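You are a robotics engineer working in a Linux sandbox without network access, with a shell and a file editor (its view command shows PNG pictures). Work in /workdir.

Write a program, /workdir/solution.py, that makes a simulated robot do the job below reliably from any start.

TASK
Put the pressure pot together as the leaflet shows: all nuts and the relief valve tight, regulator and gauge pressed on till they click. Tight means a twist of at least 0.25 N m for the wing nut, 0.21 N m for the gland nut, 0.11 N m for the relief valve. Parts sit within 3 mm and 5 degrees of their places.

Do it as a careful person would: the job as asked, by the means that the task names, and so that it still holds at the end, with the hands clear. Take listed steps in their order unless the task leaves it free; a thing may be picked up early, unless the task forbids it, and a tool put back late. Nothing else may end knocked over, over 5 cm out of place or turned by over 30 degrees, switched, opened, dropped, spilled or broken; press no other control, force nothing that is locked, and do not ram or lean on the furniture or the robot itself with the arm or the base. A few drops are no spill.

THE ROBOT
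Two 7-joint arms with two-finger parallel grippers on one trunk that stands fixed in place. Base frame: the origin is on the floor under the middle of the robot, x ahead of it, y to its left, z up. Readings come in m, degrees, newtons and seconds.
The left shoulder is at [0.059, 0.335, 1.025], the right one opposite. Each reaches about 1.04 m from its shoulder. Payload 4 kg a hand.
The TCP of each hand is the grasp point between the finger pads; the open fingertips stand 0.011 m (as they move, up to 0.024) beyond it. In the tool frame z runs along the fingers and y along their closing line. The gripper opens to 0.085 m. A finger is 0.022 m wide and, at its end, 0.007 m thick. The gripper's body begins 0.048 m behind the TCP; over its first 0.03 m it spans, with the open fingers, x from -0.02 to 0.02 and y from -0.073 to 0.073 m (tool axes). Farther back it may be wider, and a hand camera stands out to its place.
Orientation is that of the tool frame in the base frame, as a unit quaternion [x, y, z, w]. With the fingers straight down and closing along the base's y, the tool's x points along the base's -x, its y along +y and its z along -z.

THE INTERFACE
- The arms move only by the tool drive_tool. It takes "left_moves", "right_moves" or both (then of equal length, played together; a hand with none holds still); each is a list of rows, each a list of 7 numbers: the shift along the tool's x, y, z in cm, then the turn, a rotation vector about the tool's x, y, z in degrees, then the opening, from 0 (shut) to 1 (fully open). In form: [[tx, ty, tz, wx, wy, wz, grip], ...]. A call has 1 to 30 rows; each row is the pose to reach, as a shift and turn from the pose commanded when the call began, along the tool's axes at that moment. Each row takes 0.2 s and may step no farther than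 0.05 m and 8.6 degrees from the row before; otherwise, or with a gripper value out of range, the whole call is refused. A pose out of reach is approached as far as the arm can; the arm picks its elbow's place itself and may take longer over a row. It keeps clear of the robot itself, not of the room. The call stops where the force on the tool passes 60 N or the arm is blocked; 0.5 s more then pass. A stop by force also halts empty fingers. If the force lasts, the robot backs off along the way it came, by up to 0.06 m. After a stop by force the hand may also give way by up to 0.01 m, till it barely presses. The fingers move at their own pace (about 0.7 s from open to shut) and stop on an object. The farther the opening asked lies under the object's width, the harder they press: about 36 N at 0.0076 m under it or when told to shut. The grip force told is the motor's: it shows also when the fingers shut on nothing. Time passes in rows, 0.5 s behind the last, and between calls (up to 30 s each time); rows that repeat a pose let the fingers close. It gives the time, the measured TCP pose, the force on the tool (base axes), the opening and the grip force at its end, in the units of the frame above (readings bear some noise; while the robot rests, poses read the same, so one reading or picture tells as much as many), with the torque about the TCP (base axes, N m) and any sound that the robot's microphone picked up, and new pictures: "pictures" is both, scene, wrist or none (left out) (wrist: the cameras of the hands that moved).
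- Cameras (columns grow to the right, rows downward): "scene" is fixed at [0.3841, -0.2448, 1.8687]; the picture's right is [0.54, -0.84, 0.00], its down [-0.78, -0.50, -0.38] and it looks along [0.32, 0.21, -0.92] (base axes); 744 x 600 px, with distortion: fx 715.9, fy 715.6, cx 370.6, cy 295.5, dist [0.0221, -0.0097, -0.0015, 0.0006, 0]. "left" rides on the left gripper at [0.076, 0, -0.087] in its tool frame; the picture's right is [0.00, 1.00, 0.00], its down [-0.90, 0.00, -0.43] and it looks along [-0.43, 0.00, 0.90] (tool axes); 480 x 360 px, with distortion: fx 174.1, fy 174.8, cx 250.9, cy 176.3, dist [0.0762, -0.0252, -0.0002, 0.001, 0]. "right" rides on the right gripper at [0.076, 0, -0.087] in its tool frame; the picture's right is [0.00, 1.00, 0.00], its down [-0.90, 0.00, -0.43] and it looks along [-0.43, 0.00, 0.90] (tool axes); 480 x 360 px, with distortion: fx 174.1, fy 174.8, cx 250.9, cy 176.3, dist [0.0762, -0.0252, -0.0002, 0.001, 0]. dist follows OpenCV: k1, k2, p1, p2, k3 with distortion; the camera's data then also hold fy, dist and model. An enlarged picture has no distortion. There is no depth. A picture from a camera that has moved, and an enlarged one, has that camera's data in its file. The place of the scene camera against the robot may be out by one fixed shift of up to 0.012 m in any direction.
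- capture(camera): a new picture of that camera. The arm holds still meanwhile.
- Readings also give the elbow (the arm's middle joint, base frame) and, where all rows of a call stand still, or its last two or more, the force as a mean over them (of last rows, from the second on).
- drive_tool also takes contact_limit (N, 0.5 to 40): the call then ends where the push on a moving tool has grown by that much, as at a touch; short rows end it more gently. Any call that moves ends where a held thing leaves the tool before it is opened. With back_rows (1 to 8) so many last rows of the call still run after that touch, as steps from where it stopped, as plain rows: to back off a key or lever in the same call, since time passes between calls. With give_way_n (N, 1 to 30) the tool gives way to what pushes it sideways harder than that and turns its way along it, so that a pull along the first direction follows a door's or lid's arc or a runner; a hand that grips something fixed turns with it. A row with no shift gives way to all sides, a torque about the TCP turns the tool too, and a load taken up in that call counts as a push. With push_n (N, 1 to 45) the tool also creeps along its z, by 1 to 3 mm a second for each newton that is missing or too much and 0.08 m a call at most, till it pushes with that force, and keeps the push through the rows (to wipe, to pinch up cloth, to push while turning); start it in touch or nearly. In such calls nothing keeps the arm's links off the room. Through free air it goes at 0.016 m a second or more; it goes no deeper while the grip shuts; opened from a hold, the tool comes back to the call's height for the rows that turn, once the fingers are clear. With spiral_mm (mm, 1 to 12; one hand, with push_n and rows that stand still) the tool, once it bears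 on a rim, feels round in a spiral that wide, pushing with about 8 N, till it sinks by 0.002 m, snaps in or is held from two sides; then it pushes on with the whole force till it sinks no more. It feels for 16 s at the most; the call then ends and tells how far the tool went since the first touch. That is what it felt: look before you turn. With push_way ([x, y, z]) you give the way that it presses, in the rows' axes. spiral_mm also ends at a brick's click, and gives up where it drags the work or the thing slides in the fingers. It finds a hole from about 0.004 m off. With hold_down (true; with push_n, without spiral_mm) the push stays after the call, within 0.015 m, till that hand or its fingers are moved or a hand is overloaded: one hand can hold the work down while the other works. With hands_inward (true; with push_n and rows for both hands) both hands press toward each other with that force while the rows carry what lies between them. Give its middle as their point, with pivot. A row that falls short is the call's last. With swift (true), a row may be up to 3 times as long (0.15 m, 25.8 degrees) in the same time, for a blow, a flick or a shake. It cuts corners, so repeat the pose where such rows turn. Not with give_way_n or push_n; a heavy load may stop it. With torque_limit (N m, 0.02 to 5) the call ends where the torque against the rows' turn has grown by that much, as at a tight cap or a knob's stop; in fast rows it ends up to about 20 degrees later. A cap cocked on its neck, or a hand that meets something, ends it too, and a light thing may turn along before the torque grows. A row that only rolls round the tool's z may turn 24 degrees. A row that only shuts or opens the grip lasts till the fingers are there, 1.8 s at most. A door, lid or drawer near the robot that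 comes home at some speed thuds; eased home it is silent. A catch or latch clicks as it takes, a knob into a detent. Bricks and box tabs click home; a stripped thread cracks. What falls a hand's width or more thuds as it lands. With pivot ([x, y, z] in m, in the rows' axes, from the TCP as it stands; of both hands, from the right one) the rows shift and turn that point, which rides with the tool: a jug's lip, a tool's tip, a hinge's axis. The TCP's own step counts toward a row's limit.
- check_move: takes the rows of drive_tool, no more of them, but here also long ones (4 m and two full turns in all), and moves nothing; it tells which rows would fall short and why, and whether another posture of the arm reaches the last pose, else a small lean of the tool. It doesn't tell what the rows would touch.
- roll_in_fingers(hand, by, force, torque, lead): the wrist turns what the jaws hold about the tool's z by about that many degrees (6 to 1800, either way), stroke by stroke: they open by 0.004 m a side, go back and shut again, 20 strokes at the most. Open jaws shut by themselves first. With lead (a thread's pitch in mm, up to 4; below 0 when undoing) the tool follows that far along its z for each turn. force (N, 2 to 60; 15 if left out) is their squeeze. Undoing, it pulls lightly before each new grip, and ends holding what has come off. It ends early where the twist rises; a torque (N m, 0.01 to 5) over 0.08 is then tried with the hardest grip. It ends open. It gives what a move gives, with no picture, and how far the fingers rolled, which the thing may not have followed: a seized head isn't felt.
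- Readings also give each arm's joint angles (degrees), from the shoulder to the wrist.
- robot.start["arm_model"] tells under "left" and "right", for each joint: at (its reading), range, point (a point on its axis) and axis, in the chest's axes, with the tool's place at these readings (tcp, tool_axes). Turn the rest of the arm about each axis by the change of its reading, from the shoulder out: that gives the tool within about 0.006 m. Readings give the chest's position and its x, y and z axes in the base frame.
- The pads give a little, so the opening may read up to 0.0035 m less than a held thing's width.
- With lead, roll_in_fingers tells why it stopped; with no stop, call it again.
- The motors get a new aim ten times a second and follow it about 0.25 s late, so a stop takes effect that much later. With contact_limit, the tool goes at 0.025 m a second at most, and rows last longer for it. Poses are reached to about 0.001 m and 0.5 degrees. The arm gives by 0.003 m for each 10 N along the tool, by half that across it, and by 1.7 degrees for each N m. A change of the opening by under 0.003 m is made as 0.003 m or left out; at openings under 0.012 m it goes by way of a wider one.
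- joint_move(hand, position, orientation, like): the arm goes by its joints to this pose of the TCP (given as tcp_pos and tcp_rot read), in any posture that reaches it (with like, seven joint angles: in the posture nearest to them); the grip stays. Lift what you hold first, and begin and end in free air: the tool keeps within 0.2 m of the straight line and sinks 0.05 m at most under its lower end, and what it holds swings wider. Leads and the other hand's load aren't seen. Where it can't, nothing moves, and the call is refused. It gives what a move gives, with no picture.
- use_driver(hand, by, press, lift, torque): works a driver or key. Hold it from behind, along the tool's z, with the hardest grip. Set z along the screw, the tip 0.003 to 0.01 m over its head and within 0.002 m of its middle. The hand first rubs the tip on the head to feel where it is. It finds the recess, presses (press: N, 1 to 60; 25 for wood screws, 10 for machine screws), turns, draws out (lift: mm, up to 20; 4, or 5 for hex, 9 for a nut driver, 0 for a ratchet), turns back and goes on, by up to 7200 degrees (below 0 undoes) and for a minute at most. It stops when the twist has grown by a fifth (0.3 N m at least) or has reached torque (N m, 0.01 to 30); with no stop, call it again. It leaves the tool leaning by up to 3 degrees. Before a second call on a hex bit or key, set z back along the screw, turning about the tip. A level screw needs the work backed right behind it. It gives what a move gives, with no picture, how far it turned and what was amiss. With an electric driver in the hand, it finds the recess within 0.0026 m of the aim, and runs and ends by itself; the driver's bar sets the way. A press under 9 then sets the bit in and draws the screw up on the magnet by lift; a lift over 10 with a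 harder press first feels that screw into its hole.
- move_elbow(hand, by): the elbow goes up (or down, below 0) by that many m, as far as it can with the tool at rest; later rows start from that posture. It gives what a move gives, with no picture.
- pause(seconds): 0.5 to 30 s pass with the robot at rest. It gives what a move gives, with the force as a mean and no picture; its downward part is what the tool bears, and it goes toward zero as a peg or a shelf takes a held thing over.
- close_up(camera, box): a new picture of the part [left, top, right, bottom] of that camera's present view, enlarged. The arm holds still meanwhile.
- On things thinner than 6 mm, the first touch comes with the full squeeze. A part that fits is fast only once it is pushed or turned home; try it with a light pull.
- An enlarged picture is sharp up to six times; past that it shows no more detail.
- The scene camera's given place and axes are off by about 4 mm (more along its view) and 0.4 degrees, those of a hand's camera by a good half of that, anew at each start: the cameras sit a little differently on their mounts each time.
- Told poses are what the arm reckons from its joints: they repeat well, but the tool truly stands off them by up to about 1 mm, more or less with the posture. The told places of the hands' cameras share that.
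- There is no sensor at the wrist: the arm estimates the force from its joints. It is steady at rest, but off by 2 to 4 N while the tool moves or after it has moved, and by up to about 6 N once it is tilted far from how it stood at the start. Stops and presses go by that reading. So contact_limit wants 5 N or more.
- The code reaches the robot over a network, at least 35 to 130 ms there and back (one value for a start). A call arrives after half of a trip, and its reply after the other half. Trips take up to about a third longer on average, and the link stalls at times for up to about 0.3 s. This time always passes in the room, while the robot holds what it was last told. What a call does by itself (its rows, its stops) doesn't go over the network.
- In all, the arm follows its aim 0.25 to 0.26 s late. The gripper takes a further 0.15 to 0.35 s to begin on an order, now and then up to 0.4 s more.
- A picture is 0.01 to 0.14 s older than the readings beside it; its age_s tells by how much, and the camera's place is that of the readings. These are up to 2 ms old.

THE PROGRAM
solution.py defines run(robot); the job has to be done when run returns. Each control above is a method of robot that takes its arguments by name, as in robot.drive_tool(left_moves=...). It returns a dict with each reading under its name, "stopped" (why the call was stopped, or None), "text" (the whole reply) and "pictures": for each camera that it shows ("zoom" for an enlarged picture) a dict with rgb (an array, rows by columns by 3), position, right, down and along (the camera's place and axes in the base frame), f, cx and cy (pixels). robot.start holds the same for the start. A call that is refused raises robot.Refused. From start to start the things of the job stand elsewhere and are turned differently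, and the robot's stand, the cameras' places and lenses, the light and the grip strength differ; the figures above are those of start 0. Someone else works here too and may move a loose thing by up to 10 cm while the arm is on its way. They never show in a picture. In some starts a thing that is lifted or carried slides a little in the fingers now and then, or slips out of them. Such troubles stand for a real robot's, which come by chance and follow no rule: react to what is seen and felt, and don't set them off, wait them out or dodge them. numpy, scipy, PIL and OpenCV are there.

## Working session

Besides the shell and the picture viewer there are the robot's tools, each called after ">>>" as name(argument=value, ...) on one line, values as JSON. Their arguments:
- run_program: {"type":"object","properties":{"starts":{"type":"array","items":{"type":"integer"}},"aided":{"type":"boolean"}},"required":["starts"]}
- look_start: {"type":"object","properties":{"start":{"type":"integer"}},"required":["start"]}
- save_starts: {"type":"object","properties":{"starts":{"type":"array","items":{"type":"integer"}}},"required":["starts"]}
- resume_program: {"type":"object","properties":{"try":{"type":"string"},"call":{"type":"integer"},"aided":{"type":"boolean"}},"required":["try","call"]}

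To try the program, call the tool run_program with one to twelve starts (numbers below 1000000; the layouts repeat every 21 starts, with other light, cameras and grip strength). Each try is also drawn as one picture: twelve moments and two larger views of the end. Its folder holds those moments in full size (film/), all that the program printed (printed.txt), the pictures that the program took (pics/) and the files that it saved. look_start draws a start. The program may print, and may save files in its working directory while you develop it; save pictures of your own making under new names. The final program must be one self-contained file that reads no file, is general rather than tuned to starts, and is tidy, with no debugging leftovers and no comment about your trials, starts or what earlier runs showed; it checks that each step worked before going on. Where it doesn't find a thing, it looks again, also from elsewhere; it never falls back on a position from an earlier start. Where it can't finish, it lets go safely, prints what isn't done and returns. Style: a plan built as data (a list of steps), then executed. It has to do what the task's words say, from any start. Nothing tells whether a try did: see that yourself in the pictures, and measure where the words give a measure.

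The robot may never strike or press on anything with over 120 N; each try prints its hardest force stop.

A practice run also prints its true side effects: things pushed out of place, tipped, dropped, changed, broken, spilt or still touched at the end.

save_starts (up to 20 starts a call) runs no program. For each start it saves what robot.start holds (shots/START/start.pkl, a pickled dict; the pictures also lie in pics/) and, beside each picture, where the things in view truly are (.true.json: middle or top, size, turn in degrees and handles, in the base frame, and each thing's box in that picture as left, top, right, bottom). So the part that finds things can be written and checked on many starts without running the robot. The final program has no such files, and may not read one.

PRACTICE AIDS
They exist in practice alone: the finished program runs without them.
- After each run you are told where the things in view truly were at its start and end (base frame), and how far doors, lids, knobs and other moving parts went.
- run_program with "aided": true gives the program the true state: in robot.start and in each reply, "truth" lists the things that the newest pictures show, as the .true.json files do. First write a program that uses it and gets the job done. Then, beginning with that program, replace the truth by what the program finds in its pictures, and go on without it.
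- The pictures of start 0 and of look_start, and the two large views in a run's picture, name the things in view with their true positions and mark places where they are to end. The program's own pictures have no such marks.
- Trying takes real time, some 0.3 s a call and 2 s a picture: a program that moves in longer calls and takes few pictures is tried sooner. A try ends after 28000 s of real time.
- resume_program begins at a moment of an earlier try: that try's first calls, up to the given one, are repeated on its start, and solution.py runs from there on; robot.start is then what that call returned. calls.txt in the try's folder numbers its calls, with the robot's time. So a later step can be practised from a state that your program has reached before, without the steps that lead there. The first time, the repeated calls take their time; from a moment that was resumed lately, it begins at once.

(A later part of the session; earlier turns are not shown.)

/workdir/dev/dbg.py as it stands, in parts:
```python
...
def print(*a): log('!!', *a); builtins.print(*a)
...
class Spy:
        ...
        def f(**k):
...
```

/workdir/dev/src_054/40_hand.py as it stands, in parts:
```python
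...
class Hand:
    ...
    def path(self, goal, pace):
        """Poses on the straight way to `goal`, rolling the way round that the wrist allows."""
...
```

```bash
cd /workdir; sed -n 1650,1990p solution.py
```

```text
            if seen.quality < CLEAR:
                raise Trouble(f"the {part.kind} can't be made out in the fingers")
            load.pose, load.quality = tool.inverse() @ seen.pose, seen.quality
            if np.any(np.greater(change(seen), (1.2 * MM, 3))) and shape.height < 0.1 and not part.big:
                raise Trouble(f"the {part.kind} slid in the fingers")


# ---------------------------------------------------------------- doing it

@dataclass
class Work:
    """How far a step has come."""
    step: Step
    part: Part
    failed: list = field(default_factory=list)       # the tool's axes in the grasps tried
    cramped: bool = False                            # it can't be taken where it stands the way it is to be fitted
    hand: Hand = None                                # that put the part on
    grasp: Pose = None                               # where its tool last held it, in the pot's frame
    stroke: float = 0                                # degrees that the wrist may still turn it on
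    fast: bool = False                               # felt to be tight, or heard to click


class Job(Crew):
    def prepare(self):
        """Finds everything, brings the pot into reach and calibrates the cameras on it."""
        self.search()
        self.bench.note_homes()
        self.persist(self.draw_pot)
        self.calibrate_all()

    def calibrate_all(self):
        for hand in sorted(self.hands.values(), key=lambda hand: flat(hand.aim.p - self.pot.pose.p)):
            self.persist(lambda: self.calibrate(hand))

    def persist(self, action):
        """Does an action, putting things right and trying again if it goes wrong."""
        troubles = []
        while len(troubles) < 12 and sum(isinstance(trouble, Gone) for trouble in troubles) < 2:
            try:
                if troubles:
                    self.recover()
                return action()
            except Trouble as trouble:
                print(f"trouble: {trouble}")
                troubles.append(trouble)
        raise troubles[-1]

    @staticmethod
    def note_slip(hand):
        """Notes where the hand has lost its load."""
        part = hand.load.part
        part.pose, part.missing = Pose.upright((hand.pose @ hand.load.pose).at_height(BENCH).p), True
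        hand.load = None

    def recover(self):
        """Frees the hands and finds what is missing."""
        for hand in self.hands.values():
            if hand.lost_load:
                self.note_slip(hand)
            elif hand.load and not self.pot.missing:
                self.put_back(hand)
                self.measure_pot(hand)
        pot_moved = self.pot.missing
        self.search()
        if pot_moved:
            self.draw_pot()

    def put_back(self, hand):
        """Sets the load down where it can be taken anew."""
        load, part = hand.load, hand.load.part
        goal = self.bench.best_rest(hand.side, load, hand.aim @ load.pose)
        rise = 0.045 if part.kind == "tube" and goal.tilt < UPRIGHT else 0.025
        self.travel(hand, goal.shifted(UP * (rise + 0.02)) @ load.pose.inverse())
        part.pose = self.lower(hand, goal, rise, 0, 4 * MM, slack=0.028)
        hand.load = None
        hand.set_fingers(load.gap + 0.012)
        hand.go(hand.aim.shifted(hand.aim.R[:, 2] * -0.03))

    def clear_hands(self):
        """Sets down what the hands still hold, and takes them away from the work."""
        for hand in sorted(self.hands.values(), key=lambda hand: hand.aim.p[2]):
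            with suppress(Trouble):
                if hand.load and not hand.lost_load:
                    self.put_back(hand)
            with suppress(Trouble):
                if hand.load and not hand.lost_load:
                    hand.touch(hand.aim.at_height(BENCH + 0.025))
                    hand.set_fingers(hand.gap + 0.012)
                hand.load = None
                self.park(hand)

    def draw_pot(self, wanted=None):
        """Slides the pot to where the hands can work on it."""
        hand = self.free_hand(self.pot.pose.p + (0, -0.03, 0))
        self.measure_pot(hand)
        spot = self.bench.best_spot(wanted)
        for _ in range(3):
            enough = min(self.bench.spot_margin(spot, wanted) - 2.5 * MM, 0.012)
            if self.bench.spot_margin(self.pot.pose.p, wanted) > enough:
                return
            (self.slide_open_pot if self.pot.kind == "pot" else self.slide_closed_pot)(hand, spot - self.pot.pose.p)
            self.pot.pose = self.pot.pose.shifted(spot - self.pot.pose.p)
            self.measure_pot(hand)

    def slide_open_pot(self, hand, by):
        """Tows it with two fingers behind its near wall."""
        way, tools = unit(by), []
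        for lean, turned in product((0, 10, 20, 30), (0, 180)):
            R = turn(np.cross(unit((self.pot.pose.p - SHOULDERS[hand.side]) * [1, 1, 0]), UP), lean) \
                @ tool_axes(heading(by) + turned)
            tools.append(Pose(self.pot.pose.p + UP * 0.086 + way * 0.028 - R[:, 2] * 0.02, R))
        tool = max(tools, key=lambda tool: min(reach_left(hand.side, tool.shifted(UP * 0.07)), 0.004,
                                               spin_left(hand.side, tool) * MM))
        hand.opening = 0.04
        self.travel(hand, tool.shifted(UP * 0.05))
        self.sight_again(hand)
        hand.touch(tool, force=10)
        if hand.pose.p[2] > tool.p[2] + 8 * MM:
            raise Lost(self.pot)
        hand.shift(by + way * 0.021, pace=0.008)
        hand.shift(way * -0.015)

    def sight_again(self, hand):
        """Makes sure that the pot hasn't been moved."""
        before = self.pot.pose
        self.sight(hand, self.pot, 0.012, 20)
        if flat(self.pot.pose.p - before.p) > 0.008:
            raise Lost(self.pot)

    def slide_closed_pot(self, hand, by):
        """Takes it by the boss of its lid."""
        pot, grip = self.pot.pose, GRIPS["lid"]
        tools = [pot.shifted(UP * LID_SEAT * MM) @ grasp_on(grip, yaw, 0) for yaw in range(0, 360, 10)]
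        tool = max(tools, key=lambda tool: min(self.bench.room_for(tool, 0.038, None), spin_left(hand.side, tool) * MM))
        hand.opening = 0.038
        self.travel(hand, tool.shifted(UP * 0.06))
        self.sight_again(hand)
        if not hand.move(tool, contact_limit=10):
            raise Lost(self.pot)
        hand.set_fingers(0)
        hand.shift(by, pace=0.005)
        hand.set_fingers(0.038)

    # ------------------------------------------------------------ taking and bringing

    def choose(self, work, planner, grip):
        """The hand that is to take a part, opened for it, and its grasp. Slides the pot aside if that is in the way."""
        part = work.part
        room, side, grasp = planner(work.step, part, work.failed)
        beside_pot = flat(part.waist - self.pot.pose.p) < 0.15
        if (room < -1.5 * MM or room < 1.5 * MM and beside_pot) and not self.bench.on_pot(part):
            self.draw_pot(part)
            room, side, grasp = planner(work.step, part, work.failed)
        work.cramped = room < (-1.5 if planner == self.bench.best_grasp else -5) * MM
        if work.cramped:
            raise Lost(part, f"there is no room to take the {part.kind}")
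        hand = self.hands[side]
        self.take_turn(hand)
        hand.opening = (grip.width + 2 * grip.room) * MM
        return hand, grasp

    def approach(self, work):
        """Brings a hand over a standing part and looks at it. Gives the hand, its grasp on the part and the picture."""
        part = work.part
        for _ in range(4):
            (hand, grasp), before = self.choose(work, self.bench.best_grasp, GRIPS[part.kind]), part.pose
            tool = part.pose @ grasp
            high = tool.at_height(self.bench.safe_height(tool, tool))
            vantage = self.bench.vantages(hand.side, part, high, overhead=work.step.way == "press_on")[0]
            self.travel(hand, vantage)
            view = self.sight(hand, part, 0.015)
            if flat(part.pose.p - before.p) < 0.008 and abs(wrap(part.pose.yaw - before.yaw, part.shape.period)) < 10:
                part.pose = Pose(part.pose.p, before.R).spun(wrap(part.pose.yaw - before.yaw, part.shape.period))
                if vantage is not high:
                    self.travel(hand, high)
                return hand, grasp, view
        raise Lost(part)

    @staticmethod
    def close_on(hand, part, grip, grasp, slack):
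        """Feels down to a grasp, or to within `slack` over it, and takes the part in the fingers."""
        tool = part.pose @ grasp
        hand.touch(tool)
        if hand.pose.p[2] > tool.p[2] + slack:
            raise Lost(part, f"the fingers met something beside the {part.kind}")
        hand.set_fingers(max(grip.width - grip.squeeze, 0) * MM)
        if not max(grip.width - 3.5, 1) * MM < hand.gap < (grip.width + (5 if grip.wall else 3)) * MM:
            hand.set_fingers((grip.width + 2 * grip.room) * MM)
            raise Lost(part, f"the fingers didn't close on the {part.kind}")
        inside = hand.pose.inverse() @ part.pose
        inside.p[1] = grasp.inverse().p[1]
        hand.load, part.pose = Load(part, inside, hand.gap), None

    def pick_fallen(self, work):
        hand, grasp = self.choose(work, self.bench.best_rescue, work.part.grip)
        tool = work.part.pose @ grasp
        work.failed.append(tool.R)
        self.travel(hand, tool.shifted(tool.R[:, 2] * -0.035))
        hand.go(tool.shifted(tool.R[:, 2] * -0.02))
        self.close_on(hand, work.part, work.part.grip, grasp, 6 * MM)
        hand.go(hand.aim.shifted(UP * 0.015), pace=0.01)
        return hand

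    def pick(self, work):
        """Takes a part the way it is to be fitted. Lying or cramped, any but the tube is first stood in the open."""
        part, grip = work.part, GRIPS[work.part.kind]
        if part.pose.tilt > UPRIGHT or work.cramped:
            hand = self.pick_fallen(work)
            if part.kind == "tube" and self.bench.best_seat(work.step, hand.side, hand.load)[0] > 0:
                return hand
            self.put_back(hand)
            work.failed.clear()
            if part.pose.tilt > UPRIGHT:
                raise Lost(part, f"the {part.kind} doesn't stand yet")
        hand, grasp, view = self.approach(work)
        shows, views = self.bench.viewer(part), [view]
        work.failed.append(hand.aim.R)
        hand.move((part.pose @ grasp).shifted(UP * max(0.02, part.shape.height - grip.tips * MM + 0.008)))
        if shows(hand.pose) > 0.7:
            views.append(self.sight(hand, part, 0.005, 0))
        self.settle(part, views)
        if flat(part.pose.p - part.home.p) < 0.012:
            part.home = part.pose.at_height(part.home.p[2])
        self.close_on(hand, part, grip, grasp, 2.7 * MM)
        if shows(hand.pose) > 0.7:
            self.check_load(hand)
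        hand.go(hand.aim.shifted(UP * 0.015), pace=0.01)
        return hand

    def settle(self, part, views):
        """Fixes a standing part's height from all pictures, and its place from the nearest one."""
        pose = fit(views, part.shape, part.pose, (0.02, 0.02, 0.004, 0, 0, 0.1)).pose
        level = min([*part.levels, self.bench.deck[2]], key=lambda level: abs(level - pose.p[2]))
        if abs(level - pose.p[2]) < 3 * MM:
            pose = pose.at_height(level)
        part.pose = fit(views[-1:], part.shape, pose, (0.02, 0.02, 0.0002, 0, 0, 0.1)).pose

    def line_up(self, hand, step, seat):
        """Carries the load to just over its seat on the pot. Gives that seat in the base frame."""
        load = hand.load
        self.take_turn(hand)
        over = (self.pot.pose @ seat).shifted(UP * ((step.mouth - step.at[2]) * MM + 0.025))
        tool = over @ load.pose.inverse()
        back = unit(tool.R[:, 0] * [1, 1, 0]) * -(0.06 if step.kind == "lid" else 0.025)
        aside = min((turn(UP, angle) @ back for angle in (0, 90, -90)),          # off the seat, but over the pot
                    key=lambda aside: max(flat(over.p + aside - self.pot.pose.p), 0.075))
        high = tool.shifted(aside).at_height(max(tool.p[2], self.bench.safe_height(hand.aim, tool, load)))
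        self.carry(hand, high)
        self.check_load(hand)
        if high.p[2] > tool.p[2] + 0.015:
            hand.go(over.shifted(aside) @ load.pose.inverse(), pace=0.03)
            self.check_load(hand)
        self.check_pot(hand)
        if load.part.big:
            return self.pot.pose @ seat
        view = self.look(hand, self.pot.pose(np.array([*step.at[:2], min(step.mouth - 8, 130)]) * MM) + BALL * 0.03,
                         self.pot)
        mouth = self.pot.shape.near(step.at, 14)
        return fit([view], mouth, self.pot.pose, (0.001, 0.001, 0.0002, 0, 0, 0), reach=1.2 * MM).pose @ seat

    def lower(self, hand, goal, rise, short, beyond, slack):
        """Lowers the load from `rise` over its goal to `short` over it, or by `beyond` more if it doesn't
        touch. Where it is held up by over `slack`, it tries a little aside. Gives the goal that worked."""
        load = hand.load
        along, across = unit(hand.aim.R[:, 0] * [1, 1, 0]), hand.aim.R[:, 1]
        for tries, (a, b) in enumerate([(0, 0), (0, 0), (1, 0), (-1, 0), (0, 1), (0, -1), (2, 0), (-2, 0)]):
            aim = goal.shifted((a * along + b * across) * 0.9 * MM)
            if tries:
                hand.shift(UP * 0.008, pace=0.01)
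                self.check_load(hand)
            for height in (0.012, 0.002):
                hand.go(aim.shifted(UP * (rise + height)) @ load.pose.inverse(), pace=0.02)
            hand.touch(aim.shifted(UP * (short - beyond)) @ load.pose.inverse())
            hand.check_hold()
            if (hand.pose @ load.pose).p[2] - goal.p[2] < short + slack:
                return aim
        raise Trouble(f"the {load.part.kind} doesn't go on")

    def put_on(self, work, beyond=3 * MM):
        """Brings the part onto its place, and still holds it there."""
        step = work.step
        hand = next((hand for hand in self.hands.values() if hand.load), None) or self.pick(work)
        seat = self.bench.best_seat(step, hand.side, hand.load)[1]
        rise, short = (step.mouth - step.at[2]) * MM, step.short * MM
        try:
            goal = self.lower(hand, self.line_up(hand, step, seat), rise, short, beyond,
                              np.clip((rise - short) / 2, 1.7 * MM, 4 * MM))
        except Trouble:
            if hand.lost_load:
                self.look_in_place(work, hand, seat)
            raise
        work.part.seat, work.hand, work.fast, hand.load = self.pot.pose.inverse() @ goal, hand, False, None

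    def look_in_place(self, work, hand, seat):
        """Looks whether a part that has slipped out over its seat has fallen onto it. Then it counts as put on."""
        part, goal = work.part, self.pot.pose @ seat
        grasp = seat.shifted(UP * work.step.short * MM) @ hand.load.pose.inverse()
        self.note_slip(hand)
        if flat(part.pose.p - goal.p) < 0.03 + part.shape.radius:
            self.raise_camera(hand, goal.at_height(BENCH + 0.38).p - (0.04, 0, 0))
            seen = self.sight_seated(hand, part, goal, 45)
            if seen.quality > CLEAR and flat(seen.pose.p - goal.p) < 4 * MM:
                part.seat, part.missing, work.hand, work.grasp, work.fast = seat, False, hand, grasp, False

    def let_go(self, work):
        step = work.step
        work.grasp = self.pot.pose.inverse() @ work.hand.aim
        work.hand.set_fingers((step.thread.swing if step.thread else GRIPS[step.kind].width + 7) * MM)

    def grip_again(self, work):
        hand, tool = work.hand, self.pot.pose @ work.grasp
        hand.opening = (work.step.thread.swing if work.step.thread else GRIPS[work.step.kind].width + 7) * MM
        self.travel(hand, tool.shifted(UP * 0.03))
        hand.touch(tool)
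        hand.set_fingers(0)

    def sight_seated(self, hand, part, goal, swing):
        """The part where it should sit, turned by up to `swing` degrees and perhaps not quite down."""
        shape = part.shape
        view = self.look(hand, outline(shape, goal, 0.015), part)
        goal = find_yaw(view, shape, goal, swing)
        play = 0.001 if part.big else 0.0002
        return max((fit([view], shape, goal.shifted(UP * rise * MM), (play, play, 0.003, 0.02, 0.02, 0.1))
                    for rise in (0, 2.5, 5, 8)), key=lambda seen: seen.quality)

    def inspect(self, work):
        """Makes sure, from several sides if need be, that a part is on its place. Gives its height over its seat."""
        hand, step, part = work.hand, work.step, work.part
        tool, loose = self.pot.pose @ work.grasp, step.way == "press_on" and not work.fast
        top = self.bench.place_of(part).p[2] + part.shape.height + (0.09 if part.big else 0.035)
        tool = tool.at_height(max(top, self.bench.safe_height(tool, tool)))
        self.take_turn(hand)
        for vantage in [tool] * (not loose) + self.bench.vantages(hand.side, part, tool, overhead=True)[:3:2]:
            self.travel(hand, vantage)
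            if step.kind != "lid":
                self.check_pot(hand, 10)
                part.seat = Pose(np.array(step.at) * MM, part.seat.R)
            goal = self.bench.place_of(part)
            seen = self.sight_seated(hand, part, goal, 180 if step.thread else 45 * loose)
            if seen.quality > CLEAR and flat(seen.pose.p - goal.p) < 2.2 * MM and seen.pose.tilt < 4:
                part.seat = self.pot.pose.inverse() @ Pose.upright(goal.p, seen.pose.yaw)
```

```bash
cd /workdir; sed -n 1990,2171p solution.py
```

```text
                part.seat = self.pot.pose.inverse() @ Pose.upright(goal.p, seen.pose.yaw)
                return seen.pose.p[2] - goal.p[2]
        part.pose, part.seat = seen.pose, None
        raise Lost(part)

    # ------------------------------------------------------------ the ways to fit a part

    def run_round(self, work):
        """Runs the shut fingertips round inside a ring, so that it drops over the lip everywhere."""
        hand, ring = work.hand, self.bench.place_of(work.part)
        middle = Pose(ring.p + UP * (0.0036 + tip_length(0)), tool_axes(swing_and_twist(hand.aim.R)[1]))
        poses = []
        for angle in range(0, 460, 11):
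            corner = np.abs(toward(angle) @ middle.R) @ FINGERTIPS
            touching = np.sqrt(0.0664 ** 2 - FINGERTIPS @ FINGERTIPS + corner ** 2) - corner
            poses.append(middle.shifted(toward(angle) * (touching - 0.012 * max(1 - angle / 90, 0) ** 2)))
        hand.go(hand.aim.shifted(UP * 0.03))
        hand.opening = 0
        self.travel(hand, poses[0], z=hand.aim.p[2])
        if hand.drive(poses[1:22], held=True):
            hand.drive(poses[22:] + [middle.shifted((poses[-1].p - middle.p) * 0.8)], held=True)

    def lay_on(self, work, beyond, finish=None):
        part = work.part
        if part.seat:
            self.inspect(work)
        else:
            self.put_on(work, beyond)
            self.let_go(work)
        if finish:
            finish(work)
        height = self.inspect(work)
        if height > 4 * MM:
            part.pose, part.seat = self.bench.place_of(part).shifted(UP * height), None
            raise Trouble(f"the {part.kind} doesn't lie flat")

    def drop_in(self, work):
        self.lay_on(work, 0)

    def lay_round(self, work):
        self.lay_on(work, 0, self.run_round)

    def set_down(self, work):
        self.lay_on(work, 3 * MM)

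    def pot_follows(self, hand, axis, degrees):
        """Whether the pot has followed a part's turn by so many degrees about that axis."""
        before, shape = self.pot.pose, self.pot.shape
        view = self.look(hand, outline(shape, before, 0.03), self.pot)
        give = (hand.pose.p - hand.aim.p) * [1, 1, 0]
        guess = likeliest([view], shape, [before.swung(turn(UP, -angle), axis).shifted(share * give)
                                        for angle in np.arange(0, min(degrees, 40) + 5, 0.7) for share in (0, 1)])
        seen = fit([view], shape, guess, (0.002, 0.002, 0.0002, 0, 0, 0.02), reach=3 * MM)
        unturned = fit([view], shape, before, (0.002, 0.002, 0.0002, 0, 0, 0), reach=3 * MM)
        if seen.quality < max(CLEAR, unturned.quality + 0.04) or wrap(before.yaw - seen.pose.yaw) < 2.5:
            return False
        self.pot.pose = seen.pose
        return True

    def tighten(self, work, free, most):
        """Turns a part down in strokes, lets go and inspects it. After `free` turns it goes on in short steps till
        the pot turns along or the wings force the fingers apart, or, slipping on a round part, for `most` turns."""
        hand, thread, gap = work.hand, work.step.thread, work.hand.gap
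        axis, yaw = self.bench.place_of(work.part).p, self.pot.pose.yaw
        free, most, gone, wary, followed = 360 * free, 360 * most, 0.0, 0.0, False
        try:
            while gone < most and not (work.fast or followed):
                if work.stroke < 3:
                    hand.set_fingers(thread.swing * MM)
                    hand.twist(axis, -thread.stroke)
                    hand.set_fingers(0)
                    work.stroke += thread.stroke
                    if hand.gap < (GRIPS[work.step.kind].width - 3.5) * MM:
                        raise Trouble(f"the fingers didn't close on the {work.step.kind}")
                running, gap = wary <= gone < free - 1, min(gap, hand.gap)
                asked = min(work.stroke, free - gone if running else thread.step)
                angle = hand.twist(axis, asked, thread.pitch * MM, **({"torque_limit": SAFE_TWIST} if running else {}))
                gone, work.stroke = gone + max(angle, 5), work.stroke - angle
                wary = wary if angle == asked else gone + 60
                if gone < wary or not running:
                    work.fast, followed = thread.winged and hand.gap > gap + 1 * MM, self.pot_follows(hand, axis, angle)
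            work.fast = work.fast or not (thread.winged or followed)
        finally:
            self.let_go(work)
        height = self.inspect(work)
        work.fast = work.fast or wrap(yaw - self.pot.pose.yaw) > 2
        return height

    def is_on(self, work):
        """Whether a part has been put on. One that was lost from sight may have been found there again, and held."""
        step, part = work.step, work.part
        if work.hand and part.pose and not part.seat:
            seat = Pose.upright(np.array(step.at) * MM, part.pose.yaw - self.pot.pose.yaw)
            off = self.pot.pose.inverse()(part.pose.p) - seat.p
            if flat(off) < 2.5 * MM and (work.fast or off[2] < (step.short - 2.5) * MM):
                part.seat = seat
        return part.seat is not None

    def screw_on(self, work):
        thread = work.step.thread
        if self.is_on(work):
            height = self.inspect(work)
        else:
            work.stroke = thread.stroke
            self.put_on(work)
            height = self.tighten(work, thread.free, thread.most)
        for _ in range(2):
            if work.fast and height < SEATED:
                break
            lag = wrap(work.part.seat.yaw + 90 - work.grasp.yaw, 180) * thread.winged
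            work.grasp = work.grasp.swung(turn(UP, lag), work.part.seat.p)
            work.stroke, work.fast = work.stroke + lag, False
            self.grip_again(work)
            free, most = np.maximum([height - SEATED, height], 0) / (thread.pitch * MM) + (0, 2)
            height = self.tighten(work, free, most)
        if not (work.fast and height < SEATED):
            raise Trouble(f"the {work.step.kind} doesn't come tight")

    @staticmethod
    def push(hand, give):
        """Pushes straight down, harder and harder, till a click or till the tool has sunk by `give`."""
        start = hand.aim
        for depth in np.arange(0.008, 0.045, 0.006):
            going = hand.drive([start.shifted(-UP * depth)], held=True, contact_limit=40)
            clicked, sunk = hand.heard_click, start.p[2] - hand.pose.p[2]
            if clicked or not going or sunk > give:
                break
        hand.drive([start.shifted(-UP * sunk)], held=True)
        return clicked

    def push_on_top(self, work):
        hand, shape = work.hand, work.part.shape
        hand.opening = 2 * shape.solids[np.argmax(shape.solids[:, 4]), 2] - 0.008
        top = self.bench.place_of(work.part).p + UP * (shape.height + tip_length(hand.opening))
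        tool = Pose(top, tool_axes(swing_and_twist(hand.aim.R)[1]))
        self.travel(hand, tool.shifted(UP * 0.015))
        hand.touch(tool.shifted(-UP * 0.002))
        work.fast = self.push(hand, 0.006) or work.fast

    def press_on(self, work):
        """Sets the part on its pin, turns it to face right, since the click locks it, and presses it home."""
        part = work.part
        if not self.is_on(work):
            self.put_on(work)
            self.let_go(work)
        pushed = False
        for _ in range(6):
            height, askew = self.inspect(work), part.seat.yaw
            if work.fast and height < SEATED:
                return
            if pushed and abs(askew) < 3:
                self.push_on_top(work)
                continue
            self.grip_again(work)
            if abs(askew) > 1.5:
                work.hand.twist(self.bench.place_of(part).p, askew)
                part.seat = part.seat.spun(-askew)
            if abs(askew) < 5:
                work.fast, pushed = self.push(work.hand, 0.006), True
            self.let_go(work)
        raise Trouble(f"the {work.step.kind} doesn't click")

    def do(self, step):
        loose = [part for part in self.bench.parts if part.kind == step.kind and not part.seat]
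        work = Work(step, min(loose, key=lambda part: flat(part.pose.p - self.pot.pose.p)))
        self.persist(lambda: getattr(self, step.way)(work))
        if step.kind == "lid":
            self.pot.kind = "closed pot"
            self.calibrate_all()


def run(robot):
    job, undone = Job(robot), list(PLAN)
    try:
        job.prepare()
        while undone:
            job.do(undone[0])
            undone.pop(0)
    except Trouble as trouble:
        print(f"giving up: {trouble}")
    job.clear_hands()
    print("not done: " + ", ".join(step.kind for step in undone) if undone else "the pressure pot is put together")
```

```bash
cd /workdir; wc -l runs/054_start213/calls.txt; tail -120 runs/054_start213/calls.txt | cut -c1-220 | head -60; ls runs/054_start213; ls runs/054_start213/pics | tail -20
```

```text
857 runs/054_start213/calls.txt
738 1306.9 s drive_tool
739 1308.0 s pause
740 1308.0 s close_up
741 1310.2 s drive_tool
742 1311.7 s drive_tool
743 1316.5 s drive_tool
744 1317.3 s drive_tool
745 1318.4 s pause
746 1318.5 s close_up
747 1323.2 s drive_tool
748 1324.3 s pause
749 1324.3 s close_up
750 1327.7 s drive_tool
751 1328.8 s pause
752 1328.8 s close_up
753 1333.7 s drive_tool
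754 1335.2 s drive_tool
755 1336.3 s pause
756 1336.4 s close_up
757 1349.4 s drive_tool
758 1350.4 s pause
759 1350.5 s close_up
760 1352.5 s drive_tool
761 1353.5 s pause
762 1353.6 s close_up
763 1355.7 s drive_tool
764 1357.4 s drive_tool
765 1360.4 s drive_tool
766 1361.4 s pause
767 1361.5 s close_up
768 1366.3 s drive_tool
769 1367.3 s pause
770 1367.4 s close_up
771 1370.8 s drive_tool
772 1371.9 s pause
773 1372.1 s close_up
774 1377.0 s drive_tool
775 1378.5 s drive_tool
776 1379.6 s pause
777 1379.7 s close_up
778 1395.3 s drive_tool
779 1398.2 s drive_tool
780 1399.3 s pause
781 1399.4 s close_up
782 1401.3 s drive_tool
783 1402.4 s pause
784 1402.5 s close_up
785 1404.2 s drive_tool
786 1405.0 s drive_tool
787 1406.6 s drive_tool
788 1411.4 s drive_tool
789 1412.2 s drive_tool
790 1413.2 s pause
791 1413.3 s close_up
792 1418.0 s drive_tool
793 1419.1 s pause
794 1419.1 s close_up
795 1422.7 s drive_tool
796 1423.7 s pause
797 1423.8 s close_up
calls.txt
film
film.png
pics
printed.txt
solution.py
880_zoom.json
880_zoom.png
884_zoom.json
884_zoom.png
888_zoom.json
888_zoom.png
891_zoom.json
891_zoom.png
898_zoom.json
898_zoom.png
901_zoom.json
901_zoom.png
904_zoom.json
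904_zoom.png
909_zoom.json
909_zoom.png
912_zoom.json
912_zoom.png
915_zoom.json
915_zoom.png
```

```bash
cd /workdir; grep -n "def best_grasp" -A75 solution.py; grep -n "^GRIPS" -B25 -A32 solution.py
```

```text
1257:    def best_grasp(self, step, part, failed):
1258-        """The room left by the best way to take and fit a part, that hand, and its pose on the part.
1259-        It shuns the tool axes that `failed`."""
1260-        grip, shows, options = GRIPS[step.kind], self.viewer(part), []
1261-        leans = sorted({sign * lean for lean in grip.leans for sign in (1, -1)})
1262-        yaws, walls = grip.yaws or range(0, 360, 15), (1, -1) if grip.wall else (1,)
1263-        for side, yaw, lean, wall, aside in product(SHOULDERS, yaws, leans, walls, grip.asides):
1264-            load = Load(part, grasp_on(grip, yaw, lean, wall, aside).inverse(), grip.width * MM)
1265-            tool = part.pose @ load.pose.inverse()
1266-            high = tool.at_height(self.safe_height(tool.at_height(0).shifted(self.pot.pose.p - tool.p), tool, load))
1267-            reach = min(reach_left(side, high), reach_left(side, tool))
1268-            if reach > 0.002 and spin_left(side, tool) > 0:
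1269-                cost = abs(lean) + 0.3 * max(lean, 0) + 0.03 * abs(spin(side, tool) - 180) - 100 * min(reach, 0.02) \
1270-                    + 60 * flat(part.pose.p - SHOULDERS[side]) - 25 * shows(tool) \
1271-                    + shunned(tool, failed) + 5 * abs(aside)
1272-                options.append((cost, side, load))
1273-        best = (-1.0, None, None)
1274-        for _, side, load in sorted(options, key=lambda option: option[0]):
1275-            grasp = load.pose.inverse()
1276-            tool = (part.pose @ grasp).shifted(UP * max(2 - grip.tips, 0) * MM)
1277-            margin = self.room_for(tool, (grip.width + 2 * grip.room) * MM, part)
1278-            if margin > best[0]:
1279-                margin = min(margin, self.best_seat(step, side, load)[0])
1280-            if margin > best[0] + 0.5 * MM:
1281-                best = margin, side, grasp
1282-            if margin > (0.5 if step.thread else 4) * MM:
1283-                break
1284-        top = outline(part.shape, part.pose.shifted(UP * 0.05))
1285-        return min(best[0], self.room_round(top, part)), *best[1:]
1286-
1287-
1288-# ---------------------------------------------------------------- moving about and looking
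1289-
1290-CLEAR = 0.42             # the quality from which a sighting is believed
1291-ALOFT = BENCH + 0.34     # a height at which an arm can swing freely
1292-PARKED = {side: Pose((0.43, np.copysign(0.5, at[1]), 1.02), tool_axes(180)) for side, at in SHOULDERS.items()}
1293-
1294-
1295-class Lost(Trouble):
1296-    """A thing has to be looked for anew."""
1297-
1298-    def __init__(self, part, why=None):
1299-        super().__init__(why or f"the {part.kind} isn't where it was")
1300-        part.missing = True
1301-
1302-
1303-class Gone(Trouble):
1304-    """A thing isn't to be seen anywhere on the bench."""
1305-
1306-
1307-@dataclass
1308-class Candidate:
1309-    """Where a picture from that eye seems to show a part."""
1310-    score: float
1311-    kind: str
1312-    pose: Pose
1313-    eye: np.ndarray
1314-
1315-    @property
1316-    def middle(self):
1317-        return self.pose(SHAPES[self.kind].middle)
1318-
1319-
1320-def make_out(views, part):
1321-    """How a part stands, leans or lies about where it was seen, from several pictures."""
1322-    spot = np.array([*part.pose(part.shape.middle)[:2], outline(part.shape, part.pose)[:, 2].min()])
1323-
1324-    def refine(shape, poses):
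1325-        guess = likeliest(views, shape, poses, 3)
1326-        return fit(views, shape, guess, (0.005,) * 3 + (0.2, 0.2, 0.1), reach=(6 if part.big else 3) * MM)
1327-
1328-    def best(shape, tilts):
1329-        sightings = []
1330-        for view, tilt in product(views, tilts):
1331-            pose = find_yaw(view, shape, scan(view, shape, part.fallen(spot, [tilt]), part.leeway)[0][1])
1332-            sight = unit(view.eye - pose(shape.middle))
834-
835-
836-@dataclass(frozen=True)
837-class Thread:
838-    pitch: float                 # mm
839-    stroke: float                # degrees
840-    step: float                  # degrees between two looks, near the end
841-    swing: float                 # mm: how wide the fingers open to go back
842-    free: float                  # the turns that it takes at least
843-    most: float                  # and at most, till it is tight
844-    winged: bool = False         # once it is tight, wings force the fingers apart; else the fingers slip on it
845-
846-
847-@dataclass(frozen=True)
848-class Step:
849-    """One part to fit. Lengths are in mm in the pot's frame, heights those of the part's underside."""
850-    kind: str
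851-    way: str                     # the Job method that fits it
852-    at: tuple                    # where it sits
853-    mouth: float                 # the height at which it meets what guides it
854-    short: float = 0             # how far above its seat it is let go, or comes to rest by itself
855-    keyed: bool = False          # whether it has to face as the pot does
856-    thread: Thread = None
857-
858-
859:GRIPS = {
860-    "liner": Grip(3, 73, 84, room=12, wall=60),
861-    "gasket": Grip(10.5, -1, 2, room=7, squeeze=6, wall=71),
862-    "lid": Grip(26, 8, 18),
863-    "washer": Grip(22, -1.5, 2, squeeze=4, leans=(0, 10, 20), asides=(0, 6, -6)),
864-    "wing nut": Grip(17, 3.5, 7, yaws=(90, 270), leans=(0,)),
865-    "tube": Grip(12, 130, 141, room=7),
866-    "gland nut": Grip(31, 4, 8, leans=(0,)),
867-    "valve": Grip(20, 12, 14, leans=(0,)),
868-    "regulator": Grip(30, 22, 47, yaws=(60, 75, 90, 105, 120, 240, 255, 270, 285, 300)),
869-    "gauge": Grip(41, 22, 28),
870-}
871-ACROSS_WINGS = Grip(37, 8, 13, yaws=(0, 10, 20, 160, 170, 180, 190, 200, 340, 350))      # for a wing nut that lies
872-BY_WING = Grip(4.4, 11.5, 20.5, yaws=(90, 270), asides=(6, -6))                          # and for one that is hemmed in
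873-WING_THREAD = Thread(pitch=1.25, stroke=180, step=15, swing=46, free=6.0, most=8.2, winged=True)
874-GLAND_THREAD = Thread(pitch=1.5, stroke=180, step=20, swing=38, free=2.75, most=4.4)
875-VALVE_THREAD = Thread(pitch=1.5, stroke=90, step=30, swing=26, free=3.75, most=5.3)
876-SAFE_TWIST = 0.45                # N m: more than any thread needs
877-SEATED = 3.2 * MM                # a part that is seen no higher than this over its seat is down on it
878-
879-PLAN = [
880-    Step("liner", "drop_in", (0, 0, 5), mouth=102, short=25),
881-    Step("gasket", "lay_round", (0, 0, 100), mouth=104, short=2.8),
882-    Step("lid", "set_down", (0, 0, LID_SEAT), mouth=125.5, keyed=True),
883-    *[Step("washer", "drop_in", (*at, 110), mouth=125.5, short=2.5) for at in STUDS],
884-    *[Step("wing nut", "screw_on", (*at, 113.6), mouth=125.5, short=8.6, thread=WING_THREAD) for at in STUDS],
885-    Step("tube", "set_down", (0, 0, 16), mouth=138),
886-    Step("gland nut", "screw_on", (0, 0, 131), mouth=168, short=4.6, thread=GLAND_THREAD),
887-    Step("valve", "screw_on", (*VALVE_PORT, 118), mouth=127.5, short=6, thread=VALVE_THREAD),
888-    Step("gauge", "press_on", (*GAUGE_PORT, 118), mouth=131, short=2, keyed=True),
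889-    Step("regulator", "press_on", (*REGULATOR_PORT, 118), mouth=131, short=2, keyed=True),
890-]
891-
```

```bash
cd /workdir; sed -n 1060,1257p solution.py; sed -n 805,834p solution.py
```

```text
        x, y, z = self.pot.pose.inverse()(outline(SHAPES[kind], pose)).T
        radii = np.hypot(x, y)[z < 0.09]
        return np.any(radii < 0.058) and np.any(radii > 0.075)

    def place_of(self, part):
        return self.pot.pose @ part.seat if part.seat else part.pose

    def solids(self, *but, sure=False):
        """All things but these, as upright cylinders; if `sure`, only those whose place is known."""
        things = [part for part in [self.pot] + self.parts if part not in but and self.place_of(part)
                  and not (sure and (self.pot if part.seat else part).missing)]
        return np.vstack([np.zeros((0, 5))] + [cylinders(part.shape, self.place_of(part)) for part in things])

    def obstacles(self, but=None):
        """Everything but one part, as cylinders that reach down to the bench."""
        return np.vstack([self.stands, self.solids(but)]) * [1, 1, 1, 0, 1]

    def cover(self, *but):
        """A test for what all things but these hide."""
        solids = self.solids(*but, sure=True)
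        return lambda points, eye: behind(solids, points + 2.5 * MM * unit(eye - points), eye, 0.5 * MM)

    def viewer(self, part):
        """A test for the share of a part that shows to the camera of a tool."""
        hidden = self.cover(part)
        points = self.place_of(part)(AROUND * part.shape.radius + part.shape.middle)
        return lambda tool: 1 - hidden(points, (tool @ CAMERA).p).mean()

    def vantages(self, side, part, tool, overhead):
        """That pose of a tool at several rolls, those first that show the part best, if asked from `overhead`."""
        shows = self.viewer(part)
        tools = [tool] + [tool.spun(roll) for roll in (45, -45, 90, -90, 135, -135, 180)]
        if overhead:
            tools = [tool.shifted((self.place_of(part).p - (tool @ CAMERA).p) * [1, 1, 0]) for tool in tools]
            tools = [tool.at_height(max(tool.p[2], self.safe_height(tool, tool))) for tool in tools]
        return sorted(tools, key=lambda tool: -min(shows(tool), 0.9)
                      * (min(spin_left(side, tool), reach_left(side, tool)) > 0))

    def free_spots(self, side, part):
        """Places for a part on the bare bench that this hand reaches, the best first."""
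        taken, bulk = np.vstack([self.obstacles(), self.boards]), part.big * (part.shape.radius - 0.03)

        def worth(spot):
            room = (np.hypot(*(taken[:, :2] - spot[:2]).T) - taken[:, 2] - 0.5 * (taken[:, 4] - BENCH)).min()
            reach = reach_left(side, Pose(spot + UP * 0.22, POINTING_DOWN))
            return min(room - bulk, 0.07, 5 * reach + 4 * bulk) - 0.03 * flat(spot - self.pot.pose.p)
        spots = [np.array([x, y, BENCH])
                 for x in np.arange(FRONT + 0.06 + bulk, 0.8, 0.015) for y in np.arange(-0.5, 0.5, 0.02)]
        return sorted(spots, key=worth, reverse=True)[:25]

    def room_round(self, points, but):
        """How far these points keep from the other things on their way down."""
        things, rims = (clearance(points, solids[solids[:, 4] > points[:, 2].min() + 0.5 * MM])
                        for solids in (self.obstacles(but), self.rims))
        return min(things, max(rims, rims / 10))

    def room_for(self, tool, gap, but):
        return self.room_round(tool(hand_points(gap)), but)

    def safe_height(self, start, goal, load=None):
        """The TCP's height at which the hand and its load clear all things between two poses."""
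        below, around = 0.03, 0.105
        if load:
            shape = load.part.shape
            below = max(below, *(end.p[2] - cylinders(shape, end @ load.pose)[:, 3].min() for end in (start, goal)))
            around = max(around, *(flat(end.R @ load.pose.p) + shape.radius + 0.02 for end in (start, goal)))
        things = self.obstacles(load and load.part)
        way = start.p[:2] + np.linspace(0, 1, 20)[:, None] * (goal.p - start.p)[:2]
        near = np.linalg.norm(way[:, None] - things[:, :2], axis=2).min(0) < things[:, 2] + around
        return max([BENCH + 0.045, *things[near, 4]]) + below + (0.03 if load and load.part.big else 0.018)

    def relief(self, but, margin):
        """The height of all things but one, grown by a margin all round, as a function of points."""
        def cell(points):
            return np.clip(np.rint((points[..., :2] + (0, 1)) / 0.004), 0, 499).astype(int)
        heights = np.full((500, 500), BENCH, np.float32)
        for thing in sorted(np.vstack([self.obstacles(but), self.boards]), key=lambda thing: thing[4]):
            cv2.circle(heights, cell(thing)[::-1].tolist(), int((thing[2] + margin) / 0.004) + 1, float(thing[4]), -1)
        return lambda points: heights[tuple(cell(points).T)] + margin

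    def way_in(self, hand, goal):
        """Where, beside the pot and well away from the bench's edge, a hand can bring its load
        while keeping it low; None if that isn't lower than `goal`."""
        load, pot = hand.load, self.pot.pose.p
        relief = self.relief(load.part, 0.022 if load.part.big else 0.012)
        body = np.vstack([hand_points(round(load.gap, 3))[::2], outline(load.part.shape, load.pose)])
        way, options = np.sign(hand.aim(load.pose.p)[1] - pot[1]), [(goal.p[2], None)]
        for azimuth, distance in product((40, 55, 70, 90), (0.125, 0.15, 0.175)):
            spot = pot + toward(way * azimuth) * (distance + load.part.shape.radius)
            via = goal.shifted(spot - goal(load.pose.p)).at_height(goal.p[2])
            if min(reach_left(hand.side, via), spin_left(hand.side, via)) > 0 and spot[0] < 0.76:
                passing = (tool.at_height(0)(body)
                           for tool in [hand.aim] + hand.path(via.at_height(hand.aim.p[2]), 0.02))
                z = max(hand.aim.p[2], *((relief(points) - points[:, 2]).max() for points in passing))
                options.append((z + 0.1 * distance + 0.3 * max(FRONT + 0.19 - spot[0], 0), via.at_height(z)))
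        return min(options, key=lambda option: option[0])[1]

    def spot_margin(self, spot, wanted):
        """How well the pot would stand there: in reach of upright hands, and clear of the other things."""
        pot = Pose(spot, self.pot.pose.R)
        way = self.pot.pose.p + np.linspace(0, 1, 9)[:, None] * (spot - self.pot.pose.p)
        margins = [spot[0] - FRONT - 0.06, 5 * (np.hypot(*(self.rims[:, :2] - spot[:2]).T).min() - 0.08)]
        for step, part in zip(PLAN, self.parts):
            if not part.seat and part.pose and not self.on_pot(part):
                room = part.shape.radius + (0.095 if part.shape.height > 0.08 else 0.07)
                room = max(room, 0.118 if step.thread or part is wanted else 0.1) + 0.03 * flat(part.pose.R[:, 2])
                now, *passing = np.hypot(*(way - part.waist)[:, :2].T)
                margins += [passing[-1] - room, min(passing) - min(room, now - 0.02)]
            if not part.seat and part.pose and (step.thread or part is wanted):
                over, seat = (Pose(p, POINTING_DOWN)
                              for p in (part.pose.p + UP * 0.15, pot(np.array([*step.at[:2], step.mouth + 50]) * MM)))
                fetches = min(max(reach_left(side, over) for side in SHOULDERS), 0)
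                reach = max(reach_left(side, seat) for side in SHOULDERS if reach_left(side, over) >= fetches)
                margins.append(reach + (0 if step.thread else 0.05))
        return min(margins)

    def best_spot(self, wanted=None):
        """The place for the pot that leaves most to spare, above all round a `wanted` part."""
        spots = [np.array([x, y, BENCH])
                 for x in np.arange(FRONT + 0.06, 0.66, 0.005) for y in np.arange(-0.12, 0.12, 0.004)]
        return max(spots,
                   key=lambda spot: min(self.spot_margin(spot, wanted), 0.02) - 0.05 * abs(spot[1]) + 0.01 * spot[0])

    def ease(self, side, load, goal, over=0.006):
        """How well a hand can hold its load at that pose, to take it up or to set it down."""
        tool = goal @ load.pose.inverse()
        margin = min(reach_left(side, tool.shifted(UP * 0.08)), spin_left(side, tool) * MM, headroom(tool, over), 0.006)
        if margin > -5 * MM:
            margin = min(margin, self.room_for(tool.shifted(UP * 2.5 * MM), round(load.gap + 0.012, 3), load.part))
        return margin - 1e-5 * abs(spin(side, tool) - 180)

    def best_rest(self, side, load, now):
        """Where to set down a load now at that pose: upright if the hand can, else with its top toward the arm."""
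        part, spots, axes = load.part, self.free_spots(side, load.part), righted(load, now)
        if Pose(R=axes).tilt <= STEADY.get(part.kind, 0) + 1:
            for spot in [part.home.p] if part.kind == "tube" else [part.home.p] * part.big + spots[:1]:
                goal = max((part.resting(spot, turn(UP, yaw) @ axes) for yaw in range(0, 360, 15)),
                           key=lambda goal: self.ease(side, load, goal))
                if self.ease(side, load, goal) > -5 * MM:
                    break
            return goal

        def worth(lying):
            R = tool_axes(heading(lying.R[:, 2]), -48)
            anew = Pose(lying(UP * GRIPS[part.kind].waist * MM) - R[:, 2] * 0.02, R)
            return min(self.ease(side, load, lying), self.room_for(anew, 0.05, part) - 4 * MM, 2 * MM)
        return max((part.resting(spot, turn(UP, bearing(side, spot) + yaw - heading(axes[:, 2])) @ axes)
                    for spot in spots for yaw in (180, 150, 210, 120, 240, 100, 260)), key=worth)

    def best_rescue(self, step, part, failed):
        """The room left by the best way to take up a part that leans or lies, that hand, and its pose on the part.
        It prefers a way in which the part can then be stood up, and shuns the tool axes that `failed`."""
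        grip, options = part.grip, []
        floor, downhill = outline(part.shape, part.pose)[:, 2].min(), heading(-part.pose.R[2])
        yaws = grip.yaws if part.shape.period < 360 else downhill + np.arange(0, 360, 10)
        tips, depth = tip_length(grip.width * MM), min(grip.waist + 1.5, 9) * MM
        fingers = hand_points((grip.width + 2 * grip.room) * MM)
        for yaw, lean, wall in product(yaws, range(-175, 181, 5), (1, -1) if grip.wall else (1,)):
            R = part.pose.R @ tool_axes(yaw, lean)
            slant, slope = degrees_between(R[:, 2], -UP), abs(R[2, 1])
            for aside in sorted({*grip.asides, 6, -6}) if slant < 56 and slope < 0.55 else ():
                tool = Pose(part.waist + R @ [aside * MM, wall * grip.wall * MM, depth - tips], R)
                rise = max(floor - 0.5 * MM - tool(fingers)[:, 2].min(), 0)
                if depth + rise * R[2, 2] > 1.5 * MM and abs(aside * MM + rise * R[2, 0]) < 8 * MM:
                    load = Load(part, tool.shifted(UP * rise).inverse() @ part.pose, grip.width * MM)
                    left = Pose(R=righted(load, part.pose)).tilt
                    cost = 0.5 * (slant + abs(lean)) + 100 * slope + 3 * (rise / MM + abs(aside)) \
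                        + 0.3 * left + 60 * (left > 30) + shunned(tool, failed)
                    options += [(cost + 60 * flat(tool.p - at) + 200 * part.big * flat(part.home.p - at), side, load)
                                for side, at in SHOULDERS.items()]
        best = (-1.0, None, None)
        for _, side, load in sorted(options, key=lambda option: option[0]):
            margin = self.ease(side, load, part.pose, 0.016)
            if margin > best[0] + 0.5 * MM:
                best = margin, side, load.pose.inverse()
            if margin > 2 * MM:
                break
        return best

    def best_seat(self, step, side, load):
        """The pose at its seat (in the pot's frame) that suits the hand best, and the room that leaves."""
        grip, thread, options = GRIPS[step.kind], step.thread, []
        half = thread.stroke / 2 if thread else 0
        gap = (thread.swing if thread else grip.width + 7) * MM
        for yaw in (0,) if step.keyed else range(0, 360, 15):
            seat = Pose.upright(np.array(step.at) * MM, yaw)
            tool = self.pot.pose @ seat @ load.pose.inverse()
            high = tool.shifted(UP * (step.mouth - step.at[2] + 30) * MM)
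            margin = min(reach_left(side, high), (spin_left(side, tool) - half) * MM, headroom(tool))
            if margin > 0:
                low = tool.shifted(UP * (0 if thread else step.short) * MM)
                margin = min(margin, *(self.room_for(low.turned(turn(UP, a)), gap, load.part)
                                       for a in np.linspace(-half, half, 1 + int(half / 15))))
            options.append((min(margin, 0.006) - 1e-5 * abs(spin(side, tool) - 180), margin,
                            seat.turned(turn(UP, half))))
        return max(options, key=lambda option: option[0])[1:]

    def best_grasp(self, step, part, failed):

    def look(self, points, others, past_load=True):
        """An enlarged picture that takes in these points. `others` tests for what other things hide."""
        self.rest()
        camera, fingers = self.pose @ self.camera, self.cover(past_load)
        q = camera.inverse()(points)
        size = np.array(self.lens["rgb"].shape[1::-1])
        uv = np.clip(q[:, :2] / np.maximum(q[:, 2:], 0.01) * self.lens["f"] + [self.lens["cx"], self.lens["cy"]],
                     0, size)
        half = size / 2 * np.clip(np.max((np.ptp(uv, axis=0) + 12) / size), 1 / 6, 0.98)
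        middle = np.clip((uv.min(0) + uv.max(0)) / 2, half, size - half)
        box = [int(round(c)) for c in (*(middle - half), *(middle + half))]
        picture = self.robot.close_up(camera=self.side, box=box)["pictures"]["zoom"]
        return View(picture, camera, self.mount, lambda at, eye: fingers(at, eye) | others(at, eye))

# ---------------------------------------------------------------- the plan

@dataclass(frozen=True)
class Grip:
    """How a part is taken. Lengths are in mm."""
    width: float                 # between the pads
    tips: float                  # the fingertips' height above the part's underside
    waist: float                 # the height at which it is taken when it leans or lies
    room: float = 5              # beside each pad on the way down
    squeeze: float = 99          # how far under its width the fingers are told to go
    wall: float = 0              # the radius of the wall, for a ring or a cup that is taken by it
    yaws: tuple = None           # the tool's headings on the part that suit; any if None
    leans: tuple = (0, 10, 20, 30, 40, 50)
    asides: tuple = (0,)         # how far off the pads' middle it may be held
```

```bash
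cd /workdir; python3 - <<'E'
import os,re
from PIL import Image
d='runs/054_start213/pics'
fs=sorted([f for f in os.listdir(d) if f.endswith('.png')],key=lambda f:int(f.split('_')[0]))
print(len(fs), fs[-16:])
ims=[Image.open(os.path.join(d,f)).convert('RGB') for f in fs[-12:]]
W,H=480,360
S=Image.new('RGB',(W*4,H*3))
for i,im in enumerate(ims):
    im=im.copy(); im.thumbnail((W,H)); S.paste(im,((i%4)*W,(i//4)*H))
S.save('/tmp/m213.png')
E
cat dev/b1.py | head -60; cat dev/ed.py; cat dev/full.py; cat dev/build.sh
```

```text
201 ['857_zoom.png', '861_zoom.png', '865_zoom.png', '868_zoom.png', '874_zoom.png', '877_zoom.png', '880_zoom.png', '884_zoom.png', '888_zoom.png', '891_zoom.png', '898_zoom.png', '901_zoom.png', '904_zoom.png', '909_zoom.png', '912_zoom.png', '915_zoom.png']
"""dev build: src + dbg + x1 + extras; optional state from RUN:KEY"""
import sys,glob,base64,py_compile
parts=[open(f).read() for f in sorted(glob.glob('/workdir/src/*.py'))+['/workdir/dev/dbg.py','/workdir/dev/x1.py']]
for a in sys.argv[1:]:
    if ':' in a:
        run,key=a.split(':'); f=glob.glob('/workdir/runs/%03d_*%s/state_%s.pkl'%(int(run.split('_')[0]),'start'+run.split('_')[1] if '_' in run else '',key))[0]
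        parts.append('STATE=%r\n'%open(f,'rb').read())
    else: parts.append(open(a).read())
open('/workdir/solution.py','w').write('\n'.join(parts)); py_compile.compile('/workdir/solution.py',doraise=True)
def sub(path, old, new, count=1):
    s=open(path).read()
    assert s.count(old)>=1, (path, old[:60])
    open(path,'w').write(s.replace(old,new,count))
def span(path, first, after, new):
    s=open(path).read(); a=s.index(first); b=s.index(after,a) if after else len(s)
    open(path,'w').write(s[:a]+new+s[b:])
S='src/20_shapes.py'; V='src/30_vision.py'; H='src/40_hand.py'; P='src/50_plan.py'; B='src/60_bench.py'; C='src/70_crew.py'; J='src/75_job.py'

def run(robot):
    robot=Spy(robot); job=Job(robot); JOB.append(job); first=0
    try:
        if 'STATE' in globals(): first=load_state(job)['next']
        else: job.prepare(); save_state(job,0,next=0)
        for i,step in list(enumerate(PLAN))[first:globals().get('LAST',99)]:
            if i in globals().get('SKIP',()): continue
            job.do(step); save_state(job,i+1,next=i+1)
        log('ALL DONE')
    except Exception:
        log('FAILED',traceback.format_exc()); builtins.print('FAILED')
    job.clear_hands()
#!/bin/bash
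# usage: dev/build.sh [extra files...]  -> solution.py = src + extras
cd /workdir; cat src/*.py "$@" > solution.py; python3 -m py_compile solution.py
```

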